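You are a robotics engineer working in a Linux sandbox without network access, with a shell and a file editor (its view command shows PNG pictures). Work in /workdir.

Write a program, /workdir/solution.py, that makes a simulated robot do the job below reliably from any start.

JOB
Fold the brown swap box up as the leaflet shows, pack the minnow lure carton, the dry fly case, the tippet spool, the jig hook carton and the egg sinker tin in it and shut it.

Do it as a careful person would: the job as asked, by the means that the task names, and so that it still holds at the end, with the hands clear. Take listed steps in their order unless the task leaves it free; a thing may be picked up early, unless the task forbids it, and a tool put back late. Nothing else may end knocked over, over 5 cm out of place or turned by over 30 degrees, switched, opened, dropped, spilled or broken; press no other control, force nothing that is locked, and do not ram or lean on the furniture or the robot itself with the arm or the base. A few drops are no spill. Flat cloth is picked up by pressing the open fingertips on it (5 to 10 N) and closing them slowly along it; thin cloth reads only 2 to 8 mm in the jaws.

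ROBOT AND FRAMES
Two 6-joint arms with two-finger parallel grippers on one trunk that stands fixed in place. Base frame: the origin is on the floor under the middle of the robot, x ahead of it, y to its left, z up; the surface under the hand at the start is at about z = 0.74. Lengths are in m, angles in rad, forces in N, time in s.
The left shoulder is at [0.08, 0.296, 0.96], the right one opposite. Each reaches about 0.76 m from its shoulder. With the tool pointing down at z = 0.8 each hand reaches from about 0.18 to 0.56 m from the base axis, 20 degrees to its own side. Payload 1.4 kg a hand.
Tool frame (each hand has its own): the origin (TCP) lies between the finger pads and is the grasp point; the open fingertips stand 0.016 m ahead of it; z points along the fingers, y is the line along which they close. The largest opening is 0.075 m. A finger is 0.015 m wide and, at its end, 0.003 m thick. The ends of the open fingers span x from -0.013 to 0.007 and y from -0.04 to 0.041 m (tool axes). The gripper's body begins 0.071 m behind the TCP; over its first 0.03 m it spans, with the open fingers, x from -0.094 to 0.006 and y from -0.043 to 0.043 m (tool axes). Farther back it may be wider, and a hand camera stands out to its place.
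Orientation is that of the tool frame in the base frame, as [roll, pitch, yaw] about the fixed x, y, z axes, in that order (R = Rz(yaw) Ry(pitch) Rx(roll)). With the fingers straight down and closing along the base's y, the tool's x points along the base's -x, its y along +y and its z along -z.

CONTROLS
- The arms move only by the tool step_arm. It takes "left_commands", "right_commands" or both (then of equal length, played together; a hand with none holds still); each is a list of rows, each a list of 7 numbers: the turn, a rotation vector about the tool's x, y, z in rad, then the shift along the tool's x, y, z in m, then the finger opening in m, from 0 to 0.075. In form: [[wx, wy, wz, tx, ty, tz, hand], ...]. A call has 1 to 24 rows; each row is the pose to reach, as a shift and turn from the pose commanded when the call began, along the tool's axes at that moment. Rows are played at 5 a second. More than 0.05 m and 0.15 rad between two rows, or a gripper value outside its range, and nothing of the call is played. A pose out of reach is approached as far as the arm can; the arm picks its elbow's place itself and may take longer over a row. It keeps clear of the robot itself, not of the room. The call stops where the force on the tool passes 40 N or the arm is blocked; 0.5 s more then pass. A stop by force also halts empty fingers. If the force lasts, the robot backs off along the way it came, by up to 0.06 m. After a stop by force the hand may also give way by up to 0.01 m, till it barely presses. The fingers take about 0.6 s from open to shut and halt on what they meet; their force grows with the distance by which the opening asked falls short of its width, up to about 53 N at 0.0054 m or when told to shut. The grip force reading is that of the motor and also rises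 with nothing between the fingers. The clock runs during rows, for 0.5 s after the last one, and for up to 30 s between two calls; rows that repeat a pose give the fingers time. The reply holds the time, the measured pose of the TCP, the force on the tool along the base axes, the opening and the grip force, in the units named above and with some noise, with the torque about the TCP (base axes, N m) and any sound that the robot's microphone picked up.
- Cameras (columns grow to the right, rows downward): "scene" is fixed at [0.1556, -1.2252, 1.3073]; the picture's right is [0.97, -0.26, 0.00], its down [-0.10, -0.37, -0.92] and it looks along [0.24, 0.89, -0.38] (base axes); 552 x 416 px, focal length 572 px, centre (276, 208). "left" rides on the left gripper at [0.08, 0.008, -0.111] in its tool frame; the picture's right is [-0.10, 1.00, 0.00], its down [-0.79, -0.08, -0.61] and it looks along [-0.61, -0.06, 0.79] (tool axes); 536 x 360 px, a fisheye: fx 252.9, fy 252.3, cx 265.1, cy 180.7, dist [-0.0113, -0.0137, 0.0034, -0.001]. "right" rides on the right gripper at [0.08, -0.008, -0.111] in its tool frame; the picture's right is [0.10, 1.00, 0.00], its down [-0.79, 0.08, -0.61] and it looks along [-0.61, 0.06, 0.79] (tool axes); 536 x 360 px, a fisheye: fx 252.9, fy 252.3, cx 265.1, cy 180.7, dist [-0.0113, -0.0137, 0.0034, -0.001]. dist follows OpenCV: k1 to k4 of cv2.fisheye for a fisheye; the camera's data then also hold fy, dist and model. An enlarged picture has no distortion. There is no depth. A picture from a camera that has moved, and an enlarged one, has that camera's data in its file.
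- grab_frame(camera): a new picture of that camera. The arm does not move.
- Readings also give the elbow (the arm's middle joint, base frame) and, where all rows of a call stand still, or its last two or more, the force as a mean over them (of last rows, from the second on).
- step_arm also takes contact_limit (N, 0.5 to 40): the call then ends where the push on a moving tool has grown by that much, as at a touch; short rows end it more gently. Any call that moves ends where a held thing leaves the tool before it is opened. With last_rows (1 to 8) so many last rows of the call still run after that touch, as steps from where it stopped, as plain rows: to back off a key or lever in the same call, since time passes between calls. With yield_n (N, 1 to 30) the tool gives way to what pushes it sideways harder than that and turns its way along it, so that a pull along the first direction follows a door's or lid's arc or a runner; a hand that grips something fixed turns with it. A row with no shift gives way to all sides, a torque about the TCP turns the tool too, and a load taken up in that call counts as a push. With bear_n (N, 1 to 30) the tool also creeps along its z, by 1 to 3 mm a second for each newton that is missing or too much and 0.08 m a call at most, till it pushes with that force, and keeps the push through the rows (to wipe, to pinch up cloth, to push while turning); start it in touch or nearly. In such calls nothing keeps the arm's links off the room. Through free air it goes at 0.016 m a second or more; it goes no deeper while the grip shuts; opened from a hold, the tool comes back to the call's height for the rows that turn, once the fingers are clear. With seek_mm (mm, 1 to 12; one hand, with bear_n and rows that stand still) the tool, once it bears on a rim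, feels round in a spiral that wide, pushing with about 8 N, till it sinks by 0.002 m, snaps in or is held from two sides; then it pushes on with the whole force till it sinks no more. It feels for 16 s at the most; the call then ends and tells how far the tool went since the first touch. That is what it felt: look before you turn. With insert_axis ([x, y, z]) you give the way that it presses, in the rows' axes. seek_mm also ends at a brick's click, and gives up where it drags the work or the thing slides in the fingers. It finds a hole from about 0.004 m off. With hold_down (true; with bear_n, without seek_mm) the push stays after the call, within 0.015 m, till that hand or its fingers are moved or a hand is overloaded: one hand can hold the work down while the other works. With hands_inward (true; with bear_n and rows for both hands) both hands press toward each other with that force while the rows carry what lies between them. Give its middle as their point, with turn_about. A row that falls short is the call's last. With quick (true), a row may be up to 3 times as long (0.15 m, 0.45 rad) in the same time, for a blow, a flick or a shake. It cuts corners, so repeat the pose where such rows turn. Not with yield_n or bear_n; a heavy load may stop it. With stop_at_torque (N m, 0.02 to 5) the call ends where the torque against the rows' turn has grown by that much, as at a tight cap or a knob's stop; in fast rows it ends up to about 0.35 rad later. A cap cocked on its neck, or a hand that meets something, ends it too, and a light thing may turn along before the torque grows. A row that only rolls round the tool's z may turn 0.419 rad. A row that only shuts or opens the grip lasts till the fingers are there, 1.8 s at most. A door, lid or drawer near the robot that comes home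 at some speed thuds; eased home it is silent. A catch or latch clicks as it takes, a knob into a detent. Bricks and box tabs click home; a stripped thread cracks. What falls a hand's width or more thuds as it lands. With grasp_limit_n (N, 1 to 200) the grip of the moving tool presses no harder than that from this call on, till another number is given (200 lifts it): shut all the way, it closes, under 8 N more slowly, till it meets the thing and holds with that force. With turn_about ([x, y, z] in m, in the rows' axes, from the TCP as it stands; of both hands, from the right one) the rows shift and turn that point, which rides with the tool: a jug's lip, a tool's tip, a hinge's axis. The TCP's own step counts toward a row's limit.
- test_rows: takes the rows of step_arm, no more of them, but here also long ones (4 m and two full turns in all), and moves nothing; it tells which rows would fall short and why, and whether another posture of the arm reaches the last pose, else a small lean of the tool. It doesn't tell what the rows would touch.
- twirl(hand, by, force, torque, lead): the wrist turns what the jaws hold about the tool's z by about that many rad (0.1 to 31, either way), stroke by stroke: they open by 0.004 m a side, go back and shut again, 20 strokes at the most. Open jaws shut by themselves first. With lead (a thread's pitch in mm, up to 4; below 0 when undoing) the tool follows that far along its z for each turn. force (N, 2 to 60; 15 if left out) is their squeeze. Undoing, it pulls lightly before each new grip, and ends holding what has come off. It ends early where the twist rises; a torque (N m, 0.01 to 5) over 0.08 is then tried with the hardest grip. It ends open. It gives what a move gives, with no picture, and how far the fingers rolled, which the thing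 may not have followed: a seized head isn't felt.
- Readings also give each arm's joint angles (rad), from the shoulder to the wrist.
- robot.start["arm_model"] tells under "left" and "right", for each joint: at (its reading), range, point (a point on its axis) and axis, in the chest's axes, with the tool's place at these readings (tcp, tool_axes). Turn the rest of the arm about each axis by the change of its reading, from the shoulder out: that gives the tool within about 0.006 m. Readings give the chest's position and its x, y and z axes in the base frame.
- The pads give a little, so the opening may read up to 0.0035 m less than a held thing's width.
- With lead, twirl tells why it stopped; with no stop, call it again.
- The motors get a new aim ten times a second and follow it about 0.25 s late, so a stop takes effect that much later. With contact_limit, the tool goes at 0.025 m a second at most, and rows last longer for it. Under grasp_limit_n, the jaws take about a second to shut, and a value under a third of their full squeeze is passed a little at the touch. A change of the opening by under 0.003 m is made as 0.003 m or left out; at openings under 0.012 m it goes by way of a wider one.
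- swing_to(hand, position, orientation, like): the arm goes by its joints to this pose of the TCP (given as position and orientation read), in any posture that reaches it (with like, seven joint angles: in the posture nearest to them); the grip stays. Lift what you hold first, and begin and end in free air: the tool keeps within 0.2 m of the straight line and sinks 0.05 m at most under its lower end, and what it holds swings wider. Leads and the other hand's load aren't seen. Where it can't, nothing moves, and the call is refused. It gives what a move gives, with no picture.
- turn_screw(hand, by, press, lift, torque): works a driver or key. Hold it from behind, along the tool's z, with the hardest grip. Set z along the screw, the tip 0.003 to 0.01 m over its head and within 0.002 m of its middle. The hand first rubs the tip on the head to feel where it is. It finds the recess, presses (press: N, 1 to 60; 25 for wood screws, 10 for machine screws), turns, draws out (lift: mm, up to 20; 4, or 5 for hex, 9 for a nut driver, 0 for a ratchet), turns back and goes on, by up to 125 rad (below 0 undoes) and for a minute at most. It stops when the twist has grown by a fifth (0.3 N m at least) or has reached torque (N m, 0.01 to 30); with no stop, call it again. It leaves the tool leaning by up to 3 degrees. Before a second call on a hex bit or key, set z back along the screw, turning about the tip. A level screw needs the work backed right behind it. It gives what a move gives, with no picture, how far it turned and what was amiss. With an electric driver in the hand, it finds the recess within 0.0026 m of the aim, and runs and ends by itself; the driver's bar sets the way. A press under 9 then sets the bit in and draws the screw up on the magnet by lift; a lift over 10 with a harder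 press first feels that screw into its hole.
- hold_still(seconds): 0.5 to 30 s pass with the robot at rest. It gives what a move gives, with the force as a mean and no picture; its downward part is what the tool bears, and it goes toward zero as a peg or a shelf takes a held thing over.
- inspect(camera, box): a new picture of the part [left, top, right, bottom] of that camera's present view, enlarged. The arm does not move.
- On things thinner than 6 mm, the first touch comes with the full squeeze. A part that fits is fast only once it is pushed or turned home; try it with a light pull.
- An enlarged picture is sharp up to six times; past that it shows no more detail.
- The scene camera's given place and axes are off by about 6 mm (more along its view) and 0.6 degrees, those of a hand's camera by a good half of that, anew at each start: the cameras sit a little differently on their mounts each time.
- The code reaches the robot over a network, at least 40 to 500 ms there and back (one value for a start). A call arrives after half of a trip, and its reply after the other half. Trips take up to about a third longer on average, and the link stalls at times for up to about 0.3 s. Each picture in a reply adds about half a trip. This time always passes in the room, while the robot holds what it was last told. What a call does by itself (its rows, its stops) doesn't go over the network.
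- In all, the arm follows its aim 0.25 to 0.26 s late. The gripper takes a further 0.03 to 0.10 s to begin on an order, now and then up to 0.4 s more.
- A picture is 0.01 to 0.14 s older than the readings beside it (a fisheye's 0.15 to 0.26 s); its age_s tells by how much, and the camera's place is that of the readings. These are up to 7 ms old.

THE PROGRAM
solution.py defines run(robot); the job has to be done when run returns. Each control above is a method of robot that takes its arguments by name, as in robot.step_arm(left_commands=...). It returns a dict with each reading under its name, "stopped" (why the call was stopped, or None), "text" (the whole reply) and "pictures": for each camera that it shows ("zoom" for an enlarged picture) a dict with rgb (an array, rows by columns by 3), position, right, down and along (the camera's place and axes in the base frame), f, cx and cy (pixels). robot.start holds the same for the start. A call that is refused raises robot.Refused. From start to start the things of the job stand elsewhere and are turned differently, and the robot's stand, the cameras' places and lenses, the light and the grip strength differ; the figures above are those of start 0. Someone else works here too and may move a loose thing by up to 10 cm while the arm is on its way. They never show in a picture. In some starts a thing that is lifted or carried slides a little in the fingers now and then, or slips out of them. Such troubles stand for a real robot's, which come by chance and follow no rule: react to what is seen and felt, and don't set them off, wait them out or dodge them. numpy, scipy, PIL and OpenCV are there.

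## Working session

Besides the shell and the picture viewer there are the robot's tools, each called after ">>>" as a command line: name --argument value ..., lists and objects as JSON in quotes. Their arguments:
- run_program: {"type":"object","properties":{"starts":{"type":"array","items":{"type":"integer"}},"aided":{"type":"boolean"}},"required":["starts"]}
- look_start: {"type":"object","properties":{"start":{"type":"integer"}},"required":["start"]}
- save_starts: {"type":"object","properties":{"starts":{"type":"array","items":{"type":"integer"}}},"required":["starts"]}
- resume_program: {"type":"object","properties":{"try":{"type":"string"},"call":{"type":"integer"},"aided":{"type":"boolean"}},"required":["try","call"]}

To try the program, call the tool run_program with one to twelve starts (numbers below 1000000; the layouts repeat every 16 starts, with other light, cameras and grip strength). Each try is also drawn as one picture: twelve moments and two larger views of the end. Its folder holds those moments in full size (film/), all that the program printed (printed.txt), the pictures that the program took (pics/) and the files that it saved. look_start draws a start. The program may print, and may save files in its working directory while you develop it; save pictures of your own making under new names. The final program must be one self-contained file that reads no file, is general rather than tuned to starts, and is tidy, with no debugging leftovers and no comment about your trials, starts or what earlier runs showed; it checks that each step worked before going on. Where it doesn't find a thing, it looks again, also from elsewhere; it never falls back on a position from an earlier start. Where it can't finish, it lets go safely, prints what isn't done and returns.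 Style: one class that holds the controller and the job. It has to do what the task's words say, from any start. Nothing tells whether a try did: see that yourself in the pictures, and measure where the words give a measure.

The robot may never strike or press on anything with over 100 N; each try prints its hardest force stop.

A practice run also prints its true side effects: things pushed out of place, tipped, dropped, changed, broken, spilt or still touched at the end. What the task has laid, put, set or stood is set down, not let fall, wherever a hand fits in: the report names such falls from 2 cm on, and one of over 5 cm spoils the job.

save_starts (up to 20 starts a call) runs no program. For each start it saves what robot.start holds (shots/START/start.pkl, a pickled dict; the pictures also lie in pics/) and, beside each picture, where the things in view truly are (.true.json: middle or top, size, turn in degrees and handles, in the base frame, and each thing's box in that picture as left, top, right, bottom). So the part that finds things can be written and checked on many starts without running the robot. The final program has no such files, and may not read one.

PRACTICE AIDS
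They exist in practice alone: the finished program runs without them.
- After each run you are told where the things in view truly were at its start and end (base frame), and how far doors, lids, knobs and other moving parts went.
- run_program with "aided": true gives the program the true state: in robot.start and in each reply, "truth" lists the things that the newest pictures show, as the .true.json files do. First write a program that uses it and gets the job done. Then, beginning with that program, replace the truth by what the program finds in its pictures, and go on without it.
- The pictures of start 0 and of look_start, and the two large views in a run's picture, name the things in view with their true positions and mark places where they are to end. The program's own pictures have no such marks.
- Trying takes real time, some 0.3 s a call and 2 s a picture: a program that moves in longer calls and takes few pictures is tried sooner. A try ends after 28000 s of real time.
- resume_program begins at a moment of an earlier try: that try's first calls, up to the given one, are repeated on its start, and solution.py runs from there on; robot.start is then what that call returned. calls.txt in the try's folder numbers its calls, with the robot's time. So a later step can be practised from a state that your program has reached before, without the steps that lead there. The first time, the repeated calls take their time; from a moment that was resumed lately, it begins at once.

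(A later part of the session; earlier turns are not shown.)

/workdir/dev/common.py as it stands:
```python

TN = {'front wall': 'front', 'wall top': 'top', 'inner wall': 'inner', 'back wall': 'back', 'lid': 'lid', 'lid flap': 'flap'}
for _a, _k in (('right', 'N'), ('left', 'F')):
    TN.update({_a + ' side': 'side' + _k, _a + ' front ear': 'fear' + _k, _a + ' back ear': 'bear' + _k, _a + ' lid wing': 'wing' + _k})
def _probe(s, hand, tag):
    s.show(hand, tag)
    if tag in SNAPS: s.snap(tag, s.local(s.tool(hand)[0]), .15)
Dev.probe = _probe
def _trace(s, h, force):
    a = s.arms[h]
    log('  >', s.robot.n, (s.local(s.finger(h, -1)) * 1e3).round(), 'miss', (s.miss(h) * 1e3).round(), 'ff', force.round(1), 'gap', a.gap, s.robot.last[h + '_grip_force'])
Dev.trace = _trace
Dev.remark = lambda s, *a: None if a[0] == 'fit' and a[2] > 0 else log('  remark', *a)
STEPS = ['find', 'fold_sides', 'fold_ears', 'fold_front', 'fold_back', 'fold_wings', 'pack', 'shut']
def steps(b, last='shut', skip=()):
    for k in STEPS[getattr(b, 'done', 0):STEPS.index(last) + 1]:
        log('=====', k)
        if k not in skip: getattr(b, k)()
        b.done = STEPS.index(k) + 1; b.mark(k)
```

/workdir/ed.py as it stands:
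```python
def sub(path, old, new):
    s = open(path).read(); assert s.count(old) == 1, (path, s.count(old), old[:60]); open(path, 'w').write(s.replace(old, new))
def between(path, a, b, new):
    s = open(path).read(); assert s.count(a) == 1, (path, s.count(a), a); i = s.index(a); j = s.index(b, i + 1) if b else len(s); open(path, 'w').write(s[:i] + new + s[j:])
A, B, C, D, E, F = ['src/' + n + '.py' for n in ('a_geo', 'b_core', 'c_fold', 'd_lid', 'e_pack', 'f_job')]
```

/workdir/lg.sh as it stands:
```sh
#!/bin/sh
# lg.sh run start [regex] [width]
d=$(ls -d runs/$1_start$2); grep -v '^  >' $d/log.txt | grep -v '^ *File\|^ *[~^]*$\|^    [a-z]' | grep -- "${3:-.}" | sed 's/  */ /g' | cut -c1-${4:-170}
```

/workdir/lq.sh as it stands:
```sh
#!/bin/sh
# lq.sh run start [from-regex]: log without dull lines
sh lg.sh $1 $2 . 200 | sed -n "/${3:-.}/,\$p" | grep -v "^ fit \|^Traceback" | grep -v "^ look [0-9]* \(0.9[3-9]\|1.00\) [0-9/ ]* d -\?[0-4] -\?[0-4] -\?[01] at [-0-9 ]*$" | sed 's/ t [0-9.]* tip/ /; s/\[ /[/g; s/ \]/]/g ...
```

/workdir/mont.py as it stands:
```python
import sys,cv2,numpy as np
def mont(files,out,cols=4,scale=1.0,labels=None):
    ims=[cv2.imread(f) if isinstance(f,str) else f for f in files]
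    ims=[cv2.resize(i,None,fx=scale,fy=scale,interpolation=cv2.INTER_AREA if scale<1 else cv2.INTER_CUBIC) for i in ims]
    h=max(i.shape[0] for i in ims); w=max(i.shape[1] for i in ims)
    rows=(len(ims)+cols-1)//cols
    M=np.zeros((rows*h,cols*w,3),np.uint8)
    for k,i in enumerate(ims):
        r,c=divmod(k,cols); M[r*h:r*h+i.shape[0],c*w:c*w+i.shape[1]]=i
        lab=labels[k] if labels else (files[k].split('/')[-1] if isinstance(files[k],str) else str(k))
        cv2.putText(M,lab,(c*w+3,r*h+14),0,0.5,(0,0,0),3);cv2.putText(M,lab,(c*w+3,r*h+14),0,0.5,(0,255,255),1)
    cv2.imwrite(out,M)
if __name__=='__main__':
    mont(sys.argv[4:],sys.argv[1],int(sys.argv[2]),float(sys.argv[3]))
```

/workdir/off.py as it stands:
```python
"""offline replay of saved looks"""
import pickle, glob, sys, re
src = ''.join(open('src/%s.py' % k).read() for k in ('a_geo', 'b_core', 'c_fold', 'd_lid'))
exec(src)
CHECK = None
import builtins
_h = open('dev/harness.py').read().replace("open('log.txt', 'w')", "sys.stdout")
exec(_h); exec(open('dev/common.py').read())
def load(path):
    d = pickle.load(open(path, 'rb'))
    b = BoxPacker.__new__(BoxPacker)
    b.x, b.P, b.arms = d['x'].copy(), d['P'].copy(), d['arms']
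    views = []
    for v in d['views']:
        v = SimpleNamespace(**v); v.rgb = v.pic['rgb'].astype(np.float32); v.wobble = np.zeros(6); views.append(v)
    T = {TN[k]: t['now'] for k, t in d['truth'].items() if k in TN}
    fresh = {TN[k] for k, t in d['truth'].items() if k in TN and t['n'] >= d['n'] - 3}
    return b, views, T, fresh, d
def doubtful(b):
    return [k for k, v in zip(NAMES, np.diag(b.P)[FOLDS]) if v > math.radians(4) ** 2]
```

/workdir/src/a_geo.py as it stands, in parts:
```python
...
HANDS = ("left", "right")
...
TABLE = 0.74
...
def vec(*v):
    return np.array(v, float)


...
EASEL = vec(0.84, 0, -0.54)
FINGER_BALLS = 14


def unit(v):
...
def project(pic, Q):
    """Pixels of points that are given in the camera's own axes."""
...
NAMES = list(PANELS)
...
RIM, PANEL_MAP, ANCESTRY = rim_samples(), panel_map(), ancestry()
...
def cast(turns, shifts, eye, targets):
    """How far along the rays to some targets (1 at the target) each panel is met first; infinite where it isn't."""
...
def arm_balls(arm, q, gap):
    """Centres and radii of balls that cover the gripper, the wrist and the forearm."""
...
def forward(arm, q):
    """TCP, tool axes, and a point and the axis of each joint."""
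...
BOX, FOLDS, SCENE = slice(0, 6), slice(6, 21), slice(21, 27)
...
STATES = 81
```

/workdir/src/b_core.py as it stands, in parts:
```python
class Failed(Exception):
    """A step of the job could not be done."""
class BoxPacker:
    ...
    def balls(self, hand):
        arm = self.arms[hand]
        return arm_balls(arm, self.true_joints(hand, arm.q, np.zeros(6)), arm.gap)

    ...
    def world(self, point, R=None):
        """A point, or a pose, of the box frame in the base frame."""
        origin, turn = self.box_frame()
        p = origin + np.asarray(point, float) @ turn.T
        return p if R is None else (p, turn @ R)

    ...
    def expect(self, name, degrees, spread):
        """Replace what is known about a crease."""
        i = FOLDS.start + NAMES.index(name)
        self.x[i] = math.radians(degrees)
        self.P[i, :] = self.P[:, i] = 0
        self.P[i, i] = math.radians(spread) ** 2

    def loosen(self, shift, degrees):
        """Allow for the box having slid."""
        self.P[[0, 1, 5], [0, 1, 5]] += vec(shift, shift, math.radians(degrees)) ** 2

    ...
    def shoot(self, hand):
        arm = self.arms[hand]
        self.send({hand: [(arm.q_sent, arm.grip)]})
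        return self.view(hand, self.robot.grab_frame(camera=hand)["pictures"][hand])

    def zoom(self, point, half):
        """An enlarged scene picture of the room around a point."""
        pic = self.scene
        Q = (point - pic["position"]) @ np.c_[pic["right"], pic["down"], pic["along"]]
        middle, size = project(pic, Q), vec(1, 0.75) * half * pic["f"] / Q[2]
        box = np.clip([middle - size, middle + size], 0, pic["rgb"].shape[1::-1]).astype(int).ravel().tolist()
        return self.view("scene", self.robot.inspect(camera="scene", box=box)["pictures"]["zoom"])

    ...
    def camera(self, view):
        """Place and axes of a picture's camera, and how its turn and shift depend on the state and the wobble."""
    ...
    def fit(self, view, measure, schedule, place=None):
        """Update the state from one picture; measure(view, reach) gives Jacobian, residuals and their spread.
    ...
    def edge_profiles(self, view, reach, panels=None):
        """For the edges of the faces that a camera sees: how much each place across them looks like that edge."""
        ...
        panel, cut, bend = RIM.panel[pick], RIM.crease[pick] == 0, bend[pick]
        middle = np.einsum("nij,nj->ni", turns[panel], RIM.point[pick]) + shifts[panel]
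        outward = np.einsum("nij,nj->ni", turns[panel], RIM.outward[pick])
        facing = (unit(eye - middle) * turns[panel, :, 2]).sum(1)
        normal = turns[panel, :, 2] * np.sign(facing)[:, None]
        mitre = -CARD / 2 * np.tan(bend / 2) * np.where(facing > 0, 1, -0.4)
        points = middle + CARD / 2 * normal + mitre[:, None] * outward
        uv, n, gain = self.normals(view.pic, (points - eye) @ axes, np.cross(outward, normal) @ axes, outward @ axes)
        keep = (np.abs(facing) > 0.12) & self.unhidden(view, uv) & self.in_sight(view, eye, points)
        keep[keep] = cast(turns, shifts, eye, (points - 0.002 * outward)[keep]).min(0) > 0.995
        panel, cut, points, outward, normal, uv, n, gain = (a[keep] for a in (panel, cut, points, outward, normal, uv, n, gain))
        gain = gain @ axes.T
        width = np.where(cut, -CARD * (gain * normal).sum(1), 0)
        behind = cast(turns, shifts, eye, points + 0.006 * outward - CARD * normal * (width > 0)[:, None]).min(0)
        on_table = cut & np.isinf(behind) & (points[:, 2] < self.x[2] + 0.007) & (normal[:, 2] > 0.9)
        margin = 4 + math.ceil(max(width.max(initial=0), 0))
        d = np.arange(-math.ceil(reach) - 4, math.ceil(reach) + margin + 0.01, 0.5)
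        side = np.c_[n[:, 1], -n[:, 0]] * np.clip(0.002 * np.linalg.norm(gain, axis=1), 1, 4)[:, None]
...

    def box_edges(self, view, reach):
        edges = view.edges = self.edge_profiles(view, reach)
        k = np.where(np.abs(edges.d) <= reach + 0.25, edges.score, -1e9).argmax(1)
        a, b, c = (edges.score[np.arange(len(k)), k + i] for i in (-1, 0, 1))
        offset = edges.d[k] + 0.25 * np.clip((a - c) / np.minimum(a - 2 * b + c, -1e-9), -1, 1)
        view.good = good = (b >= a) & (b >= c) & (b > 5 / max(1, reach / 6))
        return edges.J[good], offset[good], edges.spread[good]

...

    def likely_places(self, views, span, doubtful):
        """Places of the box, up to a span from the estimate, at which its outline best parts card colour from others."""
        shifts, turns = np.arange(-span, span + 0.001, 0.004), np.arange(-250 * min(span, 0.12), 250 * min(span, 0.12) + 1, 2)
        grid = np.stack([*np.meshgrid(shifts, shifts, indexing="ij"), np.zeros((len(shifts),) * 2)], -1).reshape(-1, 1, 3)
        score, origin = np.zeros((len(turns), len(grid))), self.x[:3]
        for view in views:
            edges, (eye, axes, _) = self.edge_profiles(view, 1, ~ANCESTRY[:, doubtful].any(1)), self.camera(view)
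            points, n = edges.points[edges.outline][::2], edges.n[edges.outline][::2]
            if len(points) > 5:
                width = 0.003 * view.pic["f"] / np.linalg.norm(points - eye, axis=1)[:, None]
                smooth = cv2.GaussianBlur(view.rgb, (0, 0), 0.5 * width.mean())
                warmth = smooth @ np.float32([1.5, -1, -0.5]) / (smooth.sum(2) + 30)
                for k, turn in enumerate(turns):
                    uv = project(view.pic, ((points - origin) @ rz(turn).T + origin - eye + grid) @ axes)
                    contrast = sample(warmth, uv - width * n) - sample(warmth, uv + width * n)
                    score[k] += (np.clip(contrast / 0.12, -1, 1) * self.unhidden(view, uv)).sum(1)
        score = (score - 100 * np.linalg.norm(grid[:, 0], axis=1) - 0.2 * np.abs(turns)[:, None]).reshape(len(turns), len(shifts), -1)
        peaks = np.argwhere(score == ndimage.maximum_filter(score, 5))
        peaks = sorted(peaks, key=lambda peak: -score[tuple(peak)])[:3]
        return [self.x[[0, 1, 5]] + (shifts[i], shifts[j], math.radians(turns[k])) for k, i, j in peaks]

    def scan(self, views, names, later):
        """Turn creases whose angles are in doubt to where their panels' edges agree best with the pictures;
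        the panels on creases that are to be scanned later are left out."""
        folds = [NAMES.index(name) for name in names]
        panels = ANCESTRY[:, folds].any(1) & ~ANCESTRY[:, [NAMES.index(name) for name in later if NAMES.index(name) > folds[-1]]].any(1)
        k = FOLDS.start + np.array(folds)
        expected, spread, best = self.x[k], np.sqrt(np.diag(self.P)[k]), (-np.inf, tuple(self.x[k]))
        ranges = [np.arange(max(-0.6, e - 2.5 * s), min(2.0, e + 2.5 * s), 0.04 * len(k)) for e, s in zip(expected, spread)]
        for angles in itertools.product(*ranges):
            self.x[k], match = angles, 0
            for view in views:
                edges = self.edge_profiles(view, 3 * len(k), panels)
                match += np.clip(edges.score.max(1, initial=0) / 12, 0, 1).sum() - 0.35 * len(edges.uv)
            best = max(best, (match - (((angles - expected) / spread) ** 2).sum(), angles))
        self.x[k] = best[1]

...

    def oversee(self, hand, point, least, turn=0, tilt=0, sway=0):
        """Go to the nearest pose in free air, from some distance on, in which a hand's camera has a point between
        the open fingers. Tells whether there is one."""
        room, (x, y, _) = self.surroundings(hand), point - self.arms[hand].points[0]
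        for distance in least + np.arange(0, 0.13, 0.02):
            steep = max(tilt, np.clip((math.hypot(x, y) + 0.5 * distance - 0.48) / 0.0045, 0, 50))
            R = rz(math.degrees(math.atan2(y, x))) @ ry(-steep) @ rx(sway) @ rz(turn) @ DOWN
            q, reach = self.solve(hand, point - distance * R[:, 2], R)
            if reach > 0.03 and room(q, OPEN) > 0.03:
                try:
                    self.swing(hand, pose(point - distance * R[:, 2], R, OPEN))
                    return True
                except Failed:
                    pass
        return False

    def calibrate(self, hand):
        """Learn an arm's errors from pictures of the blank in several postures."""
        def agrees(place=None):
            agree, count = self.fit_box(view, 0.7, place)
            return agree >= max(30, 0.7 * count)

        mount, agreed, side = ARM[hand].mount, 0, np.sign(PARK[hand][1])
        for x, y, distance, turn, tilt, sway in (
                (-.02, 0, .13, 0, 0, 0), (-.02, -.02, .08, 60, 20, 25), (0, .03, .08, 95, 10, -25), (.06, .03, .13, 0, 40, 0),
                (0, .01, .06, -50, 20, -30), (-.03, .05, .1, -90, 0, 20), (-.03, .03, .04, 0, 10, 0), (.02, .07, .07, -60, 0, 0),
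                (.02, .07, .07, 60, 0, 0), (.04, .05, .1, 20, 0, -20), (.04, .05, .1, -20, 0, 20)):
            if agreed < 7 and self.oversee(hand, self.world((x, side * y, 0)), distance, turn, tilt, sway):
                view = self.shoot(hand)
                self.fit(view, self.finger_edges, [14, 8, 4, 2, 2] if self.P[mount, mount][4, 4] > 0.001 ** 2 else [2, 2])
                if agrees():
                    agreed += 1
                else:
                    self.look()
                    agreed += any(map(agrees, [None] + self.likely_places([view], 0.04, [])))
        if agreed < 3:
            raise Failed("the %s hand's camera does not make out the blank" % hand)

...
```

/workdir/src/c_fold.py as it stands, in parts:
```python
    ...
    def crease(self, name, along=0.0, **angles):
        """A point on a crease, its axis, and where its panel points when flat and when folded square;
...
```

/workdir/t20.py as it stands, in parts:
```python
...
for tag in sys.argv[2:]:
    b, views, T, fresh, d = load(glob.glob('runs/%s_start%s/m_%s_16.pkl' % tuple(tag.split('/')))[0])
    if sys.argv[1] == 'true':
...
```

View /workdir/v/a.jpg

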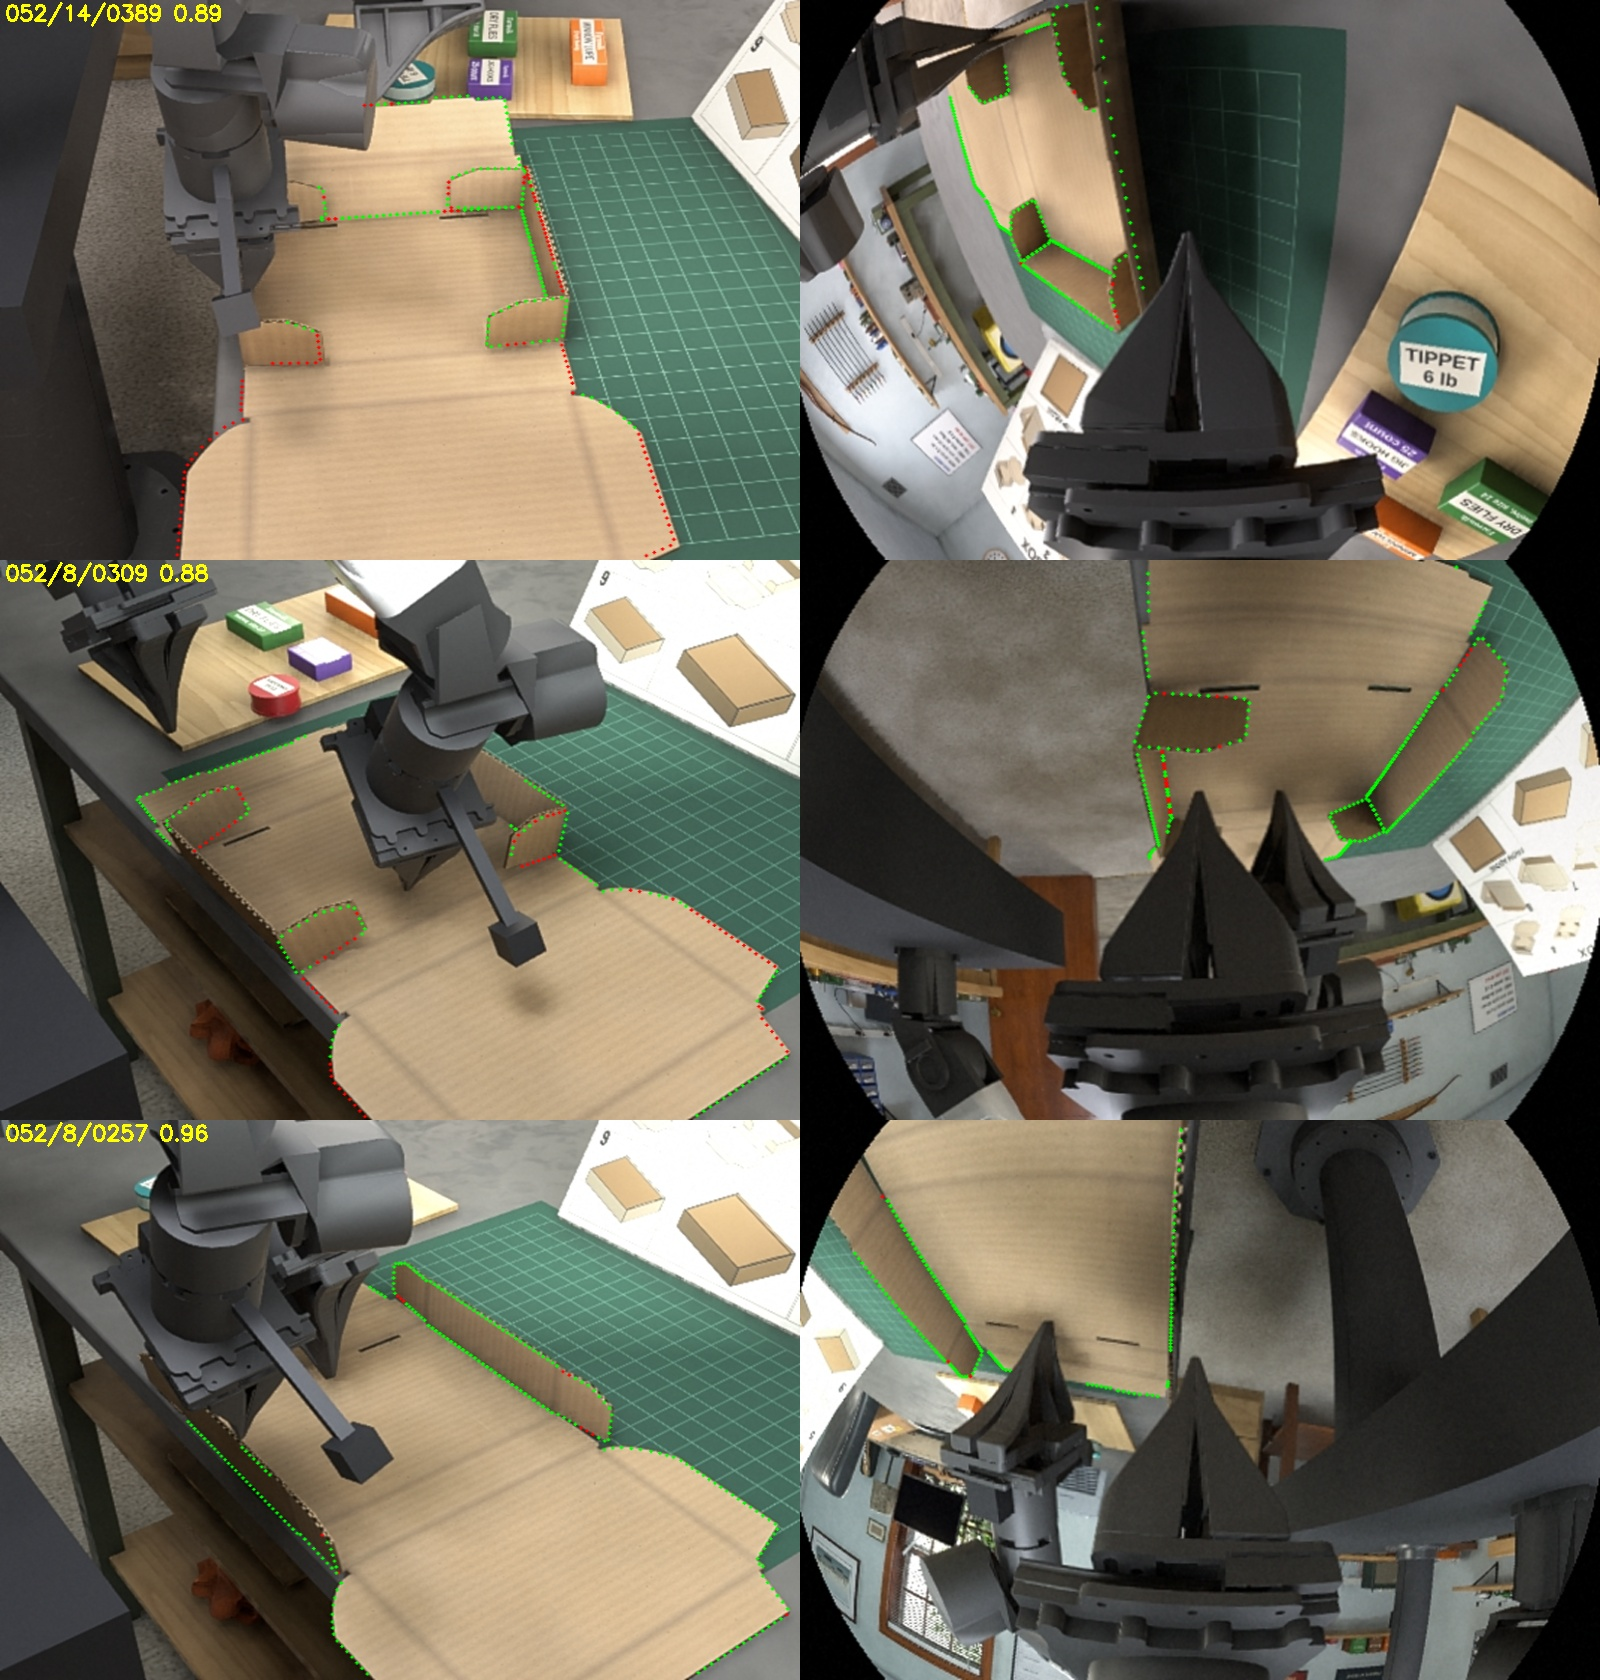

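```bash
cd /workdir && cp -r src src_old2 && cat > /tmp/e.py <<'EOF'
from ed import *
between(B, '    def scan(self, views, names, later):', '    def oversee(self', '''    def likely_angles(self, views, ranges):
        """Angles of some creases, within their ranges, at which the box's edges agree best with the pictures."""
        k, step = [FOLDS.start + NAMES.index(name) for name in ranges], 0.04 * len(ranges)
        grid = np.stack(np.meshgrid(*[np.arange(math.radians(low), math.radians(high) + step / 2, step)
                                      for low, _, high in ranges.values()], indexing="ij"), -1)
        score = np.zeros(grid.shape[:-1])
        for cell in np.ndindex(score.shape):
            self.x[k] = grid[cell]
            for view in views:
                edges = self.edge_profiles(view, 5 * len(k))
                play = np.minimum(1.5 + np.abs(edges.J[:, k]).max(1) * step / 2, 5 * len(k))
                peaks = edges.score * (edges.score == ndimage.maximum_filter1d(edges.score, 9))
                strength = np.where(np.abs(edges.d) <= play[:, None], peaks, 0).max(1, initial=0)
                score[cell] += (np.clip(strength * len(k) / 10 - 0.2, 0, 1) - 0.35 - 0.02 * play).sum()
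        peaks = sorted(map(tuple, np.argwhere(score == ndimage.maximum_filter(score, 3))), key=lambda cell: -score[cell])
        return [np.degrees(grid[cell]) for cell in peaks[:2 * len(k) + 1]]

    def fit_box(self, view, least=0.5, place=None, panels=None):
        """Fit the box in a picture; keep the result only if enough of its edges agree. Tells how many did, of how many."""
        x, P = self.x.copy(), self.P.copy()
        J = self.edge_profiles(view, 1, panels).J[:, :STATES]
        if len(J) < 30:
            return vec(0, 0)
        doubt = np.sqrt(np.einsum("ni,ij,nj->n", J, P, J)).mean() if place is None else 2
        residuals = self.fit(view, lambda view, reach: self.box_edges(view, reach, panels),
                             [r for r in (24, 14, 8) if r < 4 * doubt + 5] + [4, 2.5, 2.5], place)
        count = vec((np.abs(residuals) < view.edges.spread[view.good]).sum(), len(view.good))
        if count[0] < least * count[1]:
            self.x, self.P = x, P
        return count

    def match(self, views, span, ranges):
        """Find the box within a span of its estimate, and some creases within their ranges. Tells the share of its edges
        that agree, and by how many edges these angles beat quite different ones."""
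        def attempt(place, angles, panels=None):
            self.x, self.P, count = x.copy(), P.copy(), vec(0, 0)
            self.x[[0, 1, 5]] = place
            for name, angle in zip(ranges, angles):
                self.expect(name, angle, 2)
            for view in views:
                view.wobble = np.zeros(6)
                self.loosen(0.002, 1)
                count += self.fit_box(view, 0.5 if panels is None else 0.3, panels=panels)
            angles = vec(*map(self.angle, ranges))
            return SimpleNamespace(x=self.x, P=self.P, angles=angles, share=count[0] / max(count[1], 60),
                                   score=count[0] - 0.5 * count[1] - min(4, np.abs(angles - usual).sum() / 4))

        x, P, usual, tries = self.x.copy(), self.P.copy(), [angle for _, angle, _ in ranges.values()], []
        sure = ~ANCESTRY[:, [NAMES.index(name) for name in ranges]].any(1)
        for place in self.likely_places(views, span, sure):
            options = [usual]
            if ranges:
                place = attempt(place, usual, sure).x[[0, 1, 5]]
                options += self.likely_angles(views, ranges)
            tries += [attempt(place, angles) for angles in options]
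            best = max(tries, key=lambda one: one.score)
            if best.share > 0.8:
                break
        self.x, self.P = (best.x, best.P) if best.share > AGREEING else (x, P)
        return best.share, best.score - max((one.score for one in tries if np.abs(one.angles - best.angles).sum() > 10), default=-np.inf)

    def look(self, *hands, **ranges):
        """Bring the estimate up to date from the scene camera and some hands' cameras; for one or two creases that have
        changed, give the least, the usual and the greatest angle. Where that isn't clear, search wider, then from elsewhere."""
        self.loosen(0.004, 2)
        for attempt in range(3):
            views = [self.zoom(self.world((0, -0.05, 0.04)), 0.26 + 0.05 * attempt)] + [self.shoot(hand) for hand in hands]
            share, lead = self.match(views, 0.016, ranges)
            if share <= AGREEING:
                self.loosen(0.02, 8)
                share, lead = self.match(views, 0.11, ranges)
            if share > AGREEING and (lead > 6 or attempt or not hands):
                return
            spot = self.crease(min(ranges)).point if share > AGREEING else self.world((0, 0.06 * attempt - 0.03, 0))
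            for hand in hands:
                self.oversee(hand, spot, 0.12)
        raise Failed("the box is not to be made out")

''')
sub(B, "def box_edges(self, view, reach):\n        edges = view.edges = self.edge_profiles(view, reach)", "def box_edges(self, view, reach, panels):\n        edges = view.edges = self.edge_profiles(view, reach, panels)")
sub(B, "def likely_places(self, views, span, doubtful):", "def likely_places(self, views, span, panels=None):")
sub(B, "self.edge_profiles(view, 1, ~ANCESTRY[:, doubtful].any(1))", "self.edge_profiles(view, 1, panels)")
sub(B, "self.likely_places([view], 0.04, [])", "self.likely_places([view], 0.04)")
sub(A, "FINGER_BALLS = 14\n", "FINGER_BALLS = 14\nAGREEING = 0.65\n")
EOF
PYTHONPATH=. python3 /tmp/e.py
cat > t19.py <<'EOF'
from off import *
import time
from multiprocessing import Pool
def one(f):
    b, views, T, fresh, d = load(f)
    D = doubtful(b)
    R = {}
    if not D or len(D) > 4: return
    k = D[0]
    if k.startswith('side'): R = {k: (0, 20, 35) if b.angle(k) < 40 else (10, 85, 92)}
    elif 'ear' in k and b.angle(k) > 60: R = {k: (-20, 85, 93)}
    elif k == 'front' and len(D) == 1: R = {k: (0, 44, 60)}
    elif k == 'front': R = dict(front=(10, 55, 92), inner=(-50, 65, 130))
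    elif k == 'back': R = dict(back=(0, 45, 60), lid=(-5, 13, 40))
    else: return
    for n in T:
        if n not in R and (n in D or abs(b.angle(n) - T[n]) > 5): b.expect(n, -6 if 'ear' in n and T[n] < 10 else T[n], 4 if n in D else 1)
    if 'inner' in R: b.expect('top', 52, 1); T['inner'] += T['top'] - 52
    t = time.time(); r = b.match(views, .016, R)
    bad = [k for k in R if abs(b.angle(k) - T[k]) > 3]
    if bad or r[1] < 10 or r[0] < .8 or len(R) > 1: return ' '.join([f[5:-7].replace('start',''), '%.2f %.0f' % r, '%.1fs' % (time.time() - t)] + ['%s %.0f/%.0f' % (k, b.angle(k), T[k]) for k in R])
    return ''
cv2.setNumThreads(1)
with Pool(2) as p: out = [o for o in p.map(one, sorted(glob.glob('runs/05[12]*/m_*_16.pkl'))) if o is not None]
print('\n'.join(filter(None, out))); print(len(out))
EOF
time OMP_NUM_THREADS=1 OPENBLAS_NUM_THREADS=1 python3 t19.py
```

```text
052_14/m_0189 0.94 26 0.7s sideF 84/87
052_14/m_0306 0.92 50 1.1s fearN 80/83
052_14/m_0347 0.86 24 1.1s fearF 84/87
052_14/m_0389 0.91 69 0.8s front 48/44
052_15/m_0264 0.92 16 1.2s fearN 84/87
052_15/m_0277 0.94 9 1.2s fearF 79/83
052_15/m_0317 0.95 inf 0.9s front 38/44
052_15/m_0367 0.83 1 14.0s front 54/53 inner 64/65
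052_15/m_0430 0.88 17 14.1s front 37/43 inner -41/66
052_15/m_0480 0.94 28 15.4s front 16/17 inner 55/56
052_15/m_0542 0.96 11 14.9s front 12/15 inner 50/48
052_7/m_0286 0.92 55 0.7s sideN 82/86
052_7/m_0340 0.87 3 0.8s bearF 1/3
052_7/m_0404 0.91 40 1.2s fearN 84/89
052_8/m_0198 0.98 96 0.9s sideF 81/85
052_8/m_0417 0.85 14 12.8s front 91/90 inner 125/127
052_8/m_0501 0.67 6 2.4s back 32/-0 lid 13/3
63
real	1m13.343s
user	1m58.575s
sys	0m0.279s
```

```bash
cd /workdir && sh lq.sh 052 8 "= fold_back" | head -9 | cut -c1-170; grep -A1 " arc right\| up right" runs/052_start8/log.txt | grep "^    " | cut -c1-200; python3 mont.py v/a.jpg 2 1 runs/052_start8/s_*arc* runs/052_start8/s_*_up.jpg runs/052_start8/o_0501*; python3 rc.py 052 8 484 498 left | cut -c1-150
```

```text
===== fold_back
 look 0480 0.80 316/452 315/339 d 0 -2 -1 at 392 -175 -2 
 remark arrange 0.011 [0.41 -0.186 0.]
# 492 arc right  [3.2 -269.9 84.5] miss [3.1 -5.4 2.1] [-0.7 -1.3 -0.6] F [1.3 -3.8 -1.4] gap 0.0 grip 41.7
# 496 up right  [-0.8 -65.8 193.2] miss [-0.8 3.2 2.1] [0.6 -0.1 0.6] F [2.5 -3.1 -0.5] gap 0.0 grip 41.9
 look 0501 0.54 97/155 29/80 d 0 0 0 at 409 -188 -0 lid 18/3 flap -3/2
 look 0501 0.51 47/158 39/82 span 110 d 0 0 0 at 409 -188 -0 lid 18/3 flap -3/2
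 look 0501 0.43 73/173 55/126 span 110 d 0 0 0 at 409 -188 -0 lid 18/3 flap -3/2
 look 0504 0.55 103/195 79/135 d 0 0 0 at 409 -188 -0 lid 18/3 flap -3/2
    arc front 90 inner 101 fearF 90 lid 11 flap 1 fearN 90 sideN 91 top 80 ([0.407, -0.165, 0.763], -180.0, 3)
    up front 91 inner 100 fearF 90 lid 13 flap 2 fearN 90 sideN 91 top 80 ([0.415, -0.177, 0.741], 180.0, 0)
484 tip [341.2 -94.8  12.9] cmd- [-28.  33. -46.] z [ 0.25 -0.   -0.97] yz 0.5 dq [  1.  84.  44.  32. -20.  -5.] F [ 1.6 -0.3 16.2] ff [  0.   0. -18
485 tip [ 356.2 -106.8   12.3] cmd- [-26.  43. -62.] z [ 0.25  0.02 -0.97] yz 1.1 dq [-11. 104.  65.  13.  -4.   8.] F [-3.1  1.9 17. ] ff [  0.   0. 
486 tip [ 356.2 -106.8   12.3] cmd- [-26.  43. -62.] z [ 0.25  0.02 -0.97] yz 1.1 dq [-11. 104.  65.  13.  -4.   8.] F [-3.6  3.4 17.6] ff [  0.   0. 
488 tip [ 356.2 -106.8   12.3] cmd- [-26.  43. -62.] z [ 0.25  0.02 -0.97] yz 1.1 dq [-11. 104.  65.  13.  -4.   8.] F [-3.9  4.3 16.1] ff [  0.   0. 
490 tip [ 356.2 -106.8   12.3] cmd- [-26.  43. -62.] z [ 0.25  0.02 -0.97] yz 1.1 dq [-11. 104.  65.  13.  -4.   8.] F [-3.8  2.9 17. ] ff [  0.   0. 
491 tip [ 354.2 -100.2   40.6] cmd- [ 4. -4. 14.] z [ 0.24 -0.02 -0.97] yz -0.9 dq [ -6. -30.   1.  -4. -13.  -4.] F [ 1.7 -2.7 -1.9] ff [0. 0. 0.] ga
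492 tip [350.8 -89.8  40.3] cmd- [  8. -14.  14.] z [ 0.22  0.02 -0.98] yz 1.0 dq [ -1. -30.   1. -44. -15.  -2.] F [ 3.3 -2.9 -0.7] ff [0. 0. 0.] gap
494 tip [356.4 -99.2  11.4] cmd- [-27.  30. -62.] z [ 0.25  0.03 -0.97] yz 2.1 dq [  4. 113.  46.  -9. -11.  12.] F [-0.1  4.7 19.2] ff [  0.   0. -18
495 tip [356.4 -99.2  11.4] cmd- [-27.  30. -62.] z [ 0.25  0.03 -0.97] yz 2.1 dq [  4. 113.  46.  -9. -11.  12.] F [-0.7  2.6 19.9] ff [  0.   0. -18
496 tip [356.4 -99.3  11.4] cmd- [-27.  30. -62.] z [ 0.25  0.03 -0.97] yz 2.1 dq [  4. 113.  46.  -9. -11.  10.] F [-0.3  3.8 18.3] ff [  0.   0. -18
498 tip [356.4 -99.3  11.4] cmd- [-27.  30. -62.] z [ 0.25  0.03 -0.97] yz 2.1 dq [  4. 113.  46.  -9. -11.  10.] F [-0.9  4.3 17.1] ff [  0.   0. -18
```

View /workdir/v/a.jpg

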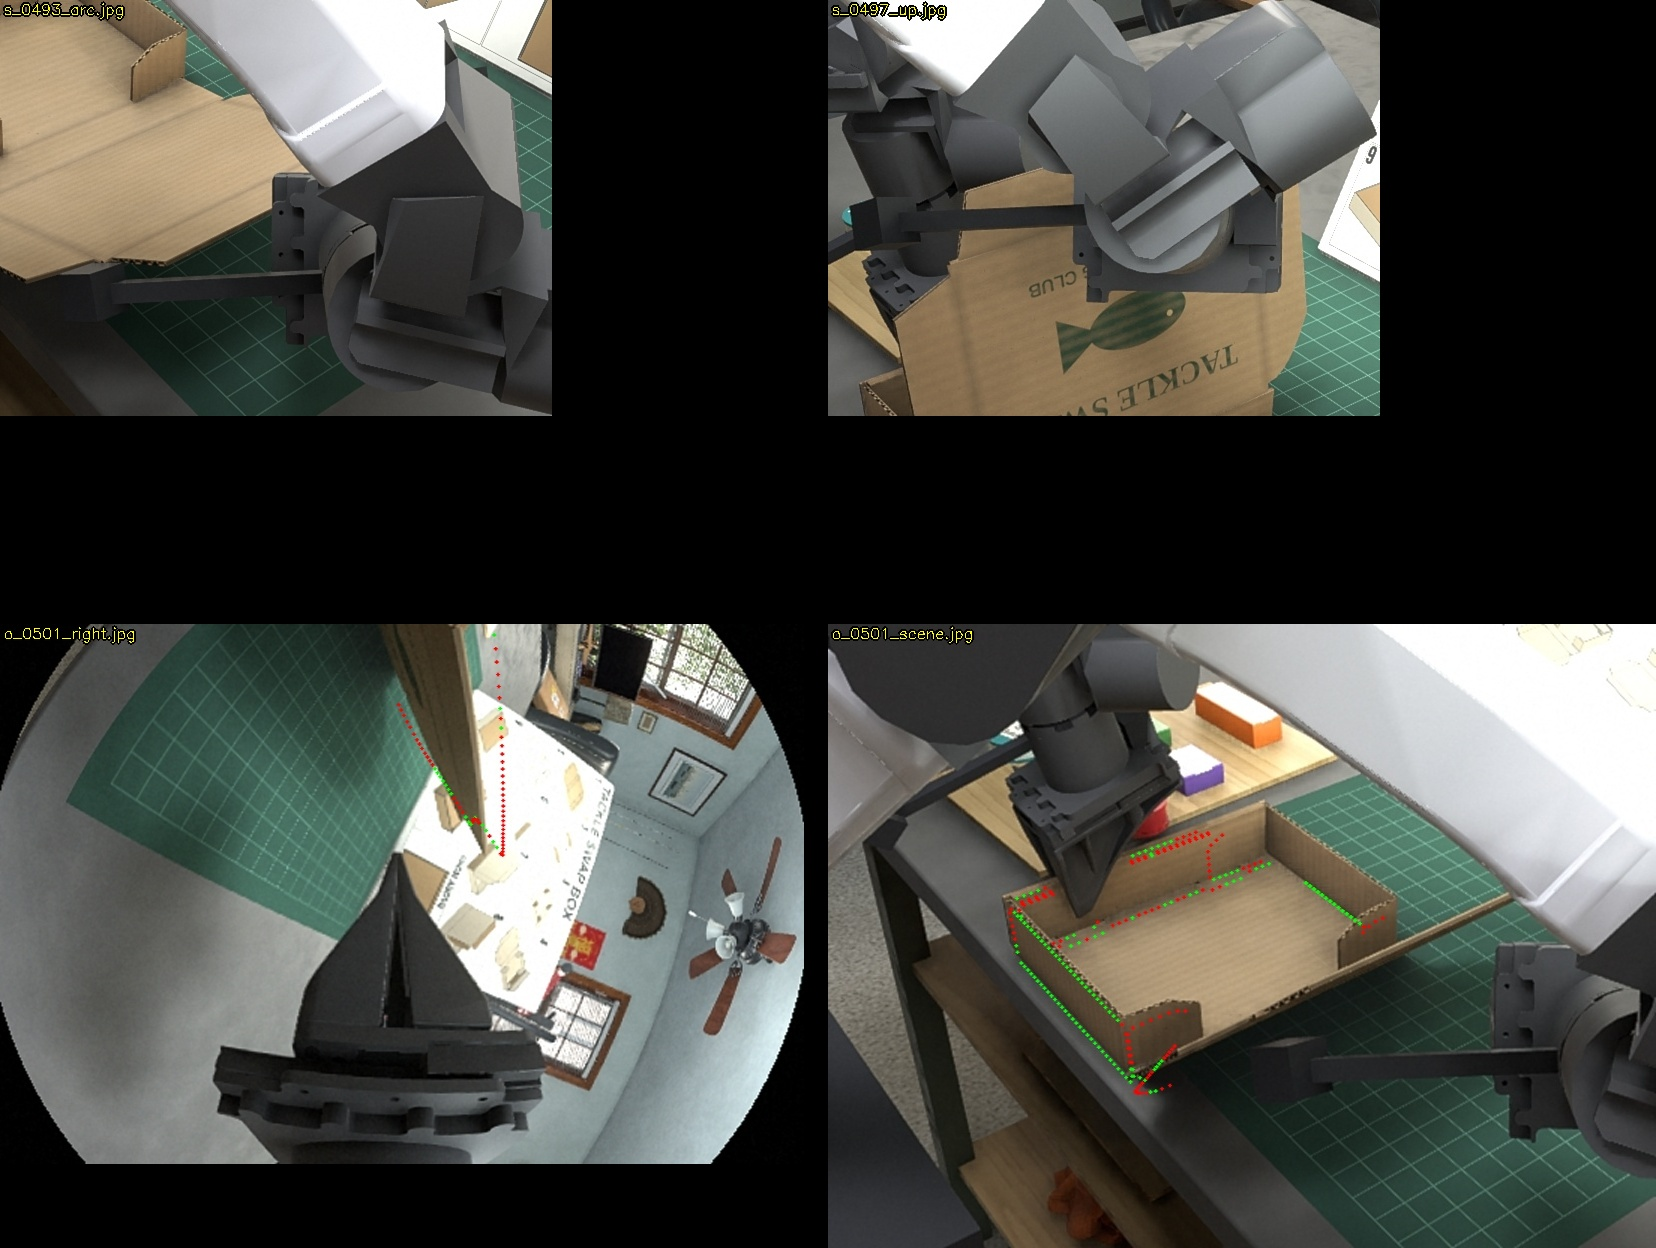

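```bash
cd /workdir && cat > /tmp/e.py <<'EOF'
from ed import *
sub(B, "keep = (np.abs(facing) > 0.12) &", "keep = (np.abs(facing) > np.where(cut, 0.04, 0.12)) &")
sub(B, "keep[keep] = cast(turns, shifts, eye, (points - 0.002 * outward)[keep]).min(0) > 0.995", "keep[keep] = cast(turns, shifts, eye, (points - 0.002 * outward)[keep]).min(0) > 1 - 0.0015 / np.linalg.norm(points[keep] - eye, axis=1)")
EOF
PYTHONPATH=. python3 /tmp/e.py; OMP_NUM_THREADS=1 OPENBLAS_NUM_THREADS=1 python3 t19.py | tr '\n' '|' | sed 's/052_//g; s/m_//g'; echo; sh lq.sh 052 7 "= fold_ears" | cut -c1-150 | head -24; python3 rc.py 052 7 332 337 right | cut -c1-150; python3 mont.py v/a.jpg 3 1 runs/052_start7/s_033*ear* runs/052_start7/s_0375* runs/052_start7/s_0441*
```

```text
14/0306 0.91 53 1.2s fearN 80/83|14/0347 0.86 24 1.1s fearF 84/87|14/0389 0.91 inf 0.9s front 48/44|15/0264 0.92 16 1.2s fearN 84/87|15/0277 0.94 9 1.2s fearF 79/83|15/0367 0.84 23 14.5s front 54/53 inner 64/65|15/0430 0.86 12 14.5s front 37/43 inner -50/66|15/0480 0.94 24 15.0s front 16/17 inner 55/56|15/0542 0.94 18 15.1s front 12/15 inner 50/48|7/0340 0.86 8 1.0s bearF 2/3|7/0404 0.91 40 1.3s fearN 84/89|8/0257 0.93 20 0.9s sideN 77/83|8/0417 0.85 14 13.3s front 91/90 inner 125/127|8/0501 0.78 16 2.2s back 45/-0 lid -2/3|63|
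===== fold_ears
 look 0295 0.90 286/322 184/198 d -1 -1 0 at 405 -249 -2 
 look 0306 0.91 279/307 177/196 d 6 0 -0 at 401 -248 -2 
 look 0312 0.91 296/325 329/359 d -0 -1 -0 at 400 -249 -2 
 look 0319 0.91 214/233 209/232 d 2 1 0 at 402 -248 -2 
# 323 ear right  [-86.2 -59.2 21.4] miss [-4.8 3. -0.4] [1.1 0.5 -0.2] F [2.5 -2.6 -1.7] gap 0.0 grip 40.2
 look 0328 0.89 212/226 242/286 d 0 0 -0 at 402 -248 -2 sideN 74/77 bearN 94/85
 remark fit right -0.002
 look 0332 0.91 210/226 174/197 d 1 0 0 at 403 -247 -2 
 remark fit right -0.003
# 334 STOP stopped in row 7 (right hand): the arm was blocked; the commanded pose is now the measured
# 334 TEXT ['the right forearm leant on something, up to 14 N']
# 335 ear right  [132.3 -100.4 16.] miss [0.5 -0.1 1.2] [-0. -0.1 -0.] F [-3. 0.3 -0.9] gap 0.0 grip 40.3
 look 0340 0.86 200/221 164/203 d -21 6 -5 at 382 -241 -7 bearF 1/3
 look 0346 0.94 282/301 211/225 d 3 5 -0 at 385 -236 -7 bearN 94/85
 look 0357 0.90 269/303 187/202 d -1 3 -0 at 392 -246 -7 bearN 94/85
 look 0363 0.94 279/303 335/348 d -2 -0 -1 at 390 -246 -8 bearN 94/85
 look 0370 0.84 197/222 162/204 d 3 1 0 at 392 -245 -7 
# 374 ear right  [84.3 -61.8 22.3] miss [3.2 0.7 0.5] [0.7 -1. 0.4] F [1.5 -2.7 -0.9] gap 0.0 grip 39.9
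 look 0379 0.89 200/224 218/245 d 1 -0 0 at 393 -245 -7 sideF 75/76 bearF 85/83
 look 0388 0.93 301/323 296/322 d 2 -3 -0 at 395 -248 -8 bearN 94/85
 look 0395 0.94 279/300 215/228 d -1 -2 -0 at 394 -249 -8 bearN 94/85
# 399 ear left  [-92.5 68.3 11.] miss [-5.5 9.6 -13.5] [3. 1.6 0.1] F [-2.6 6.6 0.8] gap 0.0 grip 36.8
 look 0404 0.89 320/356 248/279 d 0 1 -0 at 394 -249 -8 sideN 75/78 fearN 81/89 bearN 94/85
333 tip [ 541.1 -351.    37.2] cmd- [ -2.  -3. -10.] z [ 0.02  0.49 -0.87] yz 5.2 dq [ -4.  18.   3. -10.   7.   7.] F [-0.4  2.2  1. ] ff [0. 0. 0.] 
334 tip [ 531.  -351.5   15.4] cmd- [-58.  21.  12.] z [ 0.01  0.5  -0.87] yz 6.4 dq [  -1. -370.  662. -397.  -45.  -14.] F [-3.4  2.   0. ] ff [ 1. 
335 tip [ 531.9 -351.9   17. ] cmd- [-0.  0. -1.] z [ 0.01  0.5  -0.87] yz 6.2 dq [0. 2. 0. 0. 0. 0.] F [-3.   0.3 -0.9] ff [0. 0. 0.] gap 0.0
337 tip [ 472.3 -357.4   90.3] cmd- [ 2. -3.  9.] z [ 0.07  0.49 -0.87] yz 2.2 dq [ -2. -17. -12.  15.   8.  -3.] F [-4.6  2.2 -2. ] ff [0. 0. 0.] gap
```

View /workdir/v/a.jpg

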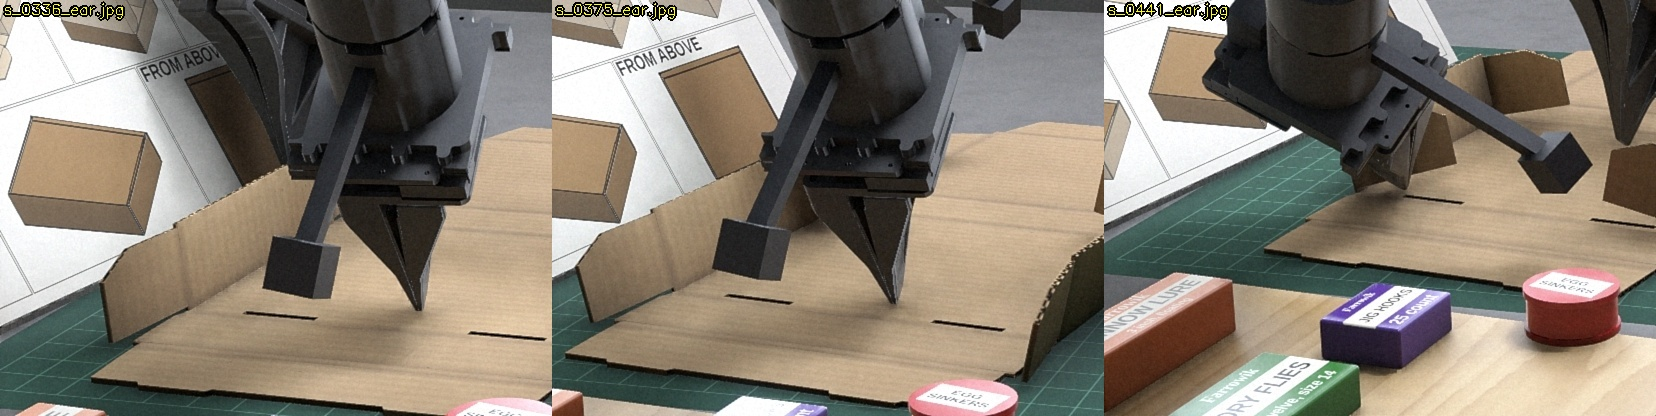

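```bash
cd /workdir && cat > t21.py <<'EOF'
from off import *
ims = []
for tag in sys.argv[1:]:
    b, views, T, fresh, d = load(glob.glob('runs/%s_start%s/m_%s_16.pkl' % tuple(tag.split('/')))[0])
    v = views[0]; eye, ax, _ = b.camera(v); im = cv2.resize(v.pic['rgb'][:, :, ::-1], None, fx=1.3, fy=1.3)
    for h in HANDS:
        for i, (c, r) in enumerate(zip(*b.balls(h))):
            Q = (c - eye) @ ax; uv = project(v.pic, Q) * 1.3
            if i > 22: cv2.circle(im, tuple(uv.astype(int)), int(1.3 * r * v.pic['f'] / Q[2]), (0, 255, 255), 1); cv2.putText(im, str(i), tuple(uv.astype(int)), 0, .4, (0, 0, 255))
    ims.append(cv2.resize(im, (717, 540)))
cv2.imwrite('v/a.jpg', np.hstack(ims))
a = b.arms['right']; print((a.rest_points).round(3), a.rest_axes.round(2), forward(a, np.zeros(6))[0].round(3))
R = pickle.load(open('runs/052_start7/recs.pkl', 'rb'))
q = [r for r in R if r[0] == 'right' and r[5] == 334][0][2]
c, r = arm_balls(a, q, 0); dist = (vec(.35 + .197, 0, TABLE) - c) @ EASEL - r
print(c[34:].round(3), dist[[0, 25, 34, 35, 36, 37]].round(3))
EOF
python3 t21.py 052/8/0309 052/14/0389; python3 - <<'EOF'
import json
for t in json.load(open('/workdir/shots/7/pics/000_scene.true.json')):
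    if 'leaf' in t['name']: print(t)
EOF
```

```text
[[ 0.06  -0.3    0.919]
 [ 0.08  -0.3    0.96 ]
 [ 0.08  -0.3    1.224]
 [ 0.02  -0.3    1.469]
 [-0.019 -0.3    1.543]
 [ 0.02  -0.265  1.543]] [[ 0.  0.  1.]
 [ 0.  1.  0.]
 [ 0.  1. -0.]
 [ 0.  1. -0.]
 [ 1. -0.  0.]
 [ 0.  1.  0.]] [ 0.064 -0.134  1.543]
[[ 0.549 -0.409  1.008]
 [ 0.564 -0.413  0.969]
 [ 0.578 -0.416  0.93 ]
 [ 0.541 -0.389  0.904]] [0.019 0.088 0.101 0.068 0.034 0.052]Traceback (most recent call last):
  File "<stdin>", line 3, in <module>
TypeError: string indices must be integers, not 'str'
```

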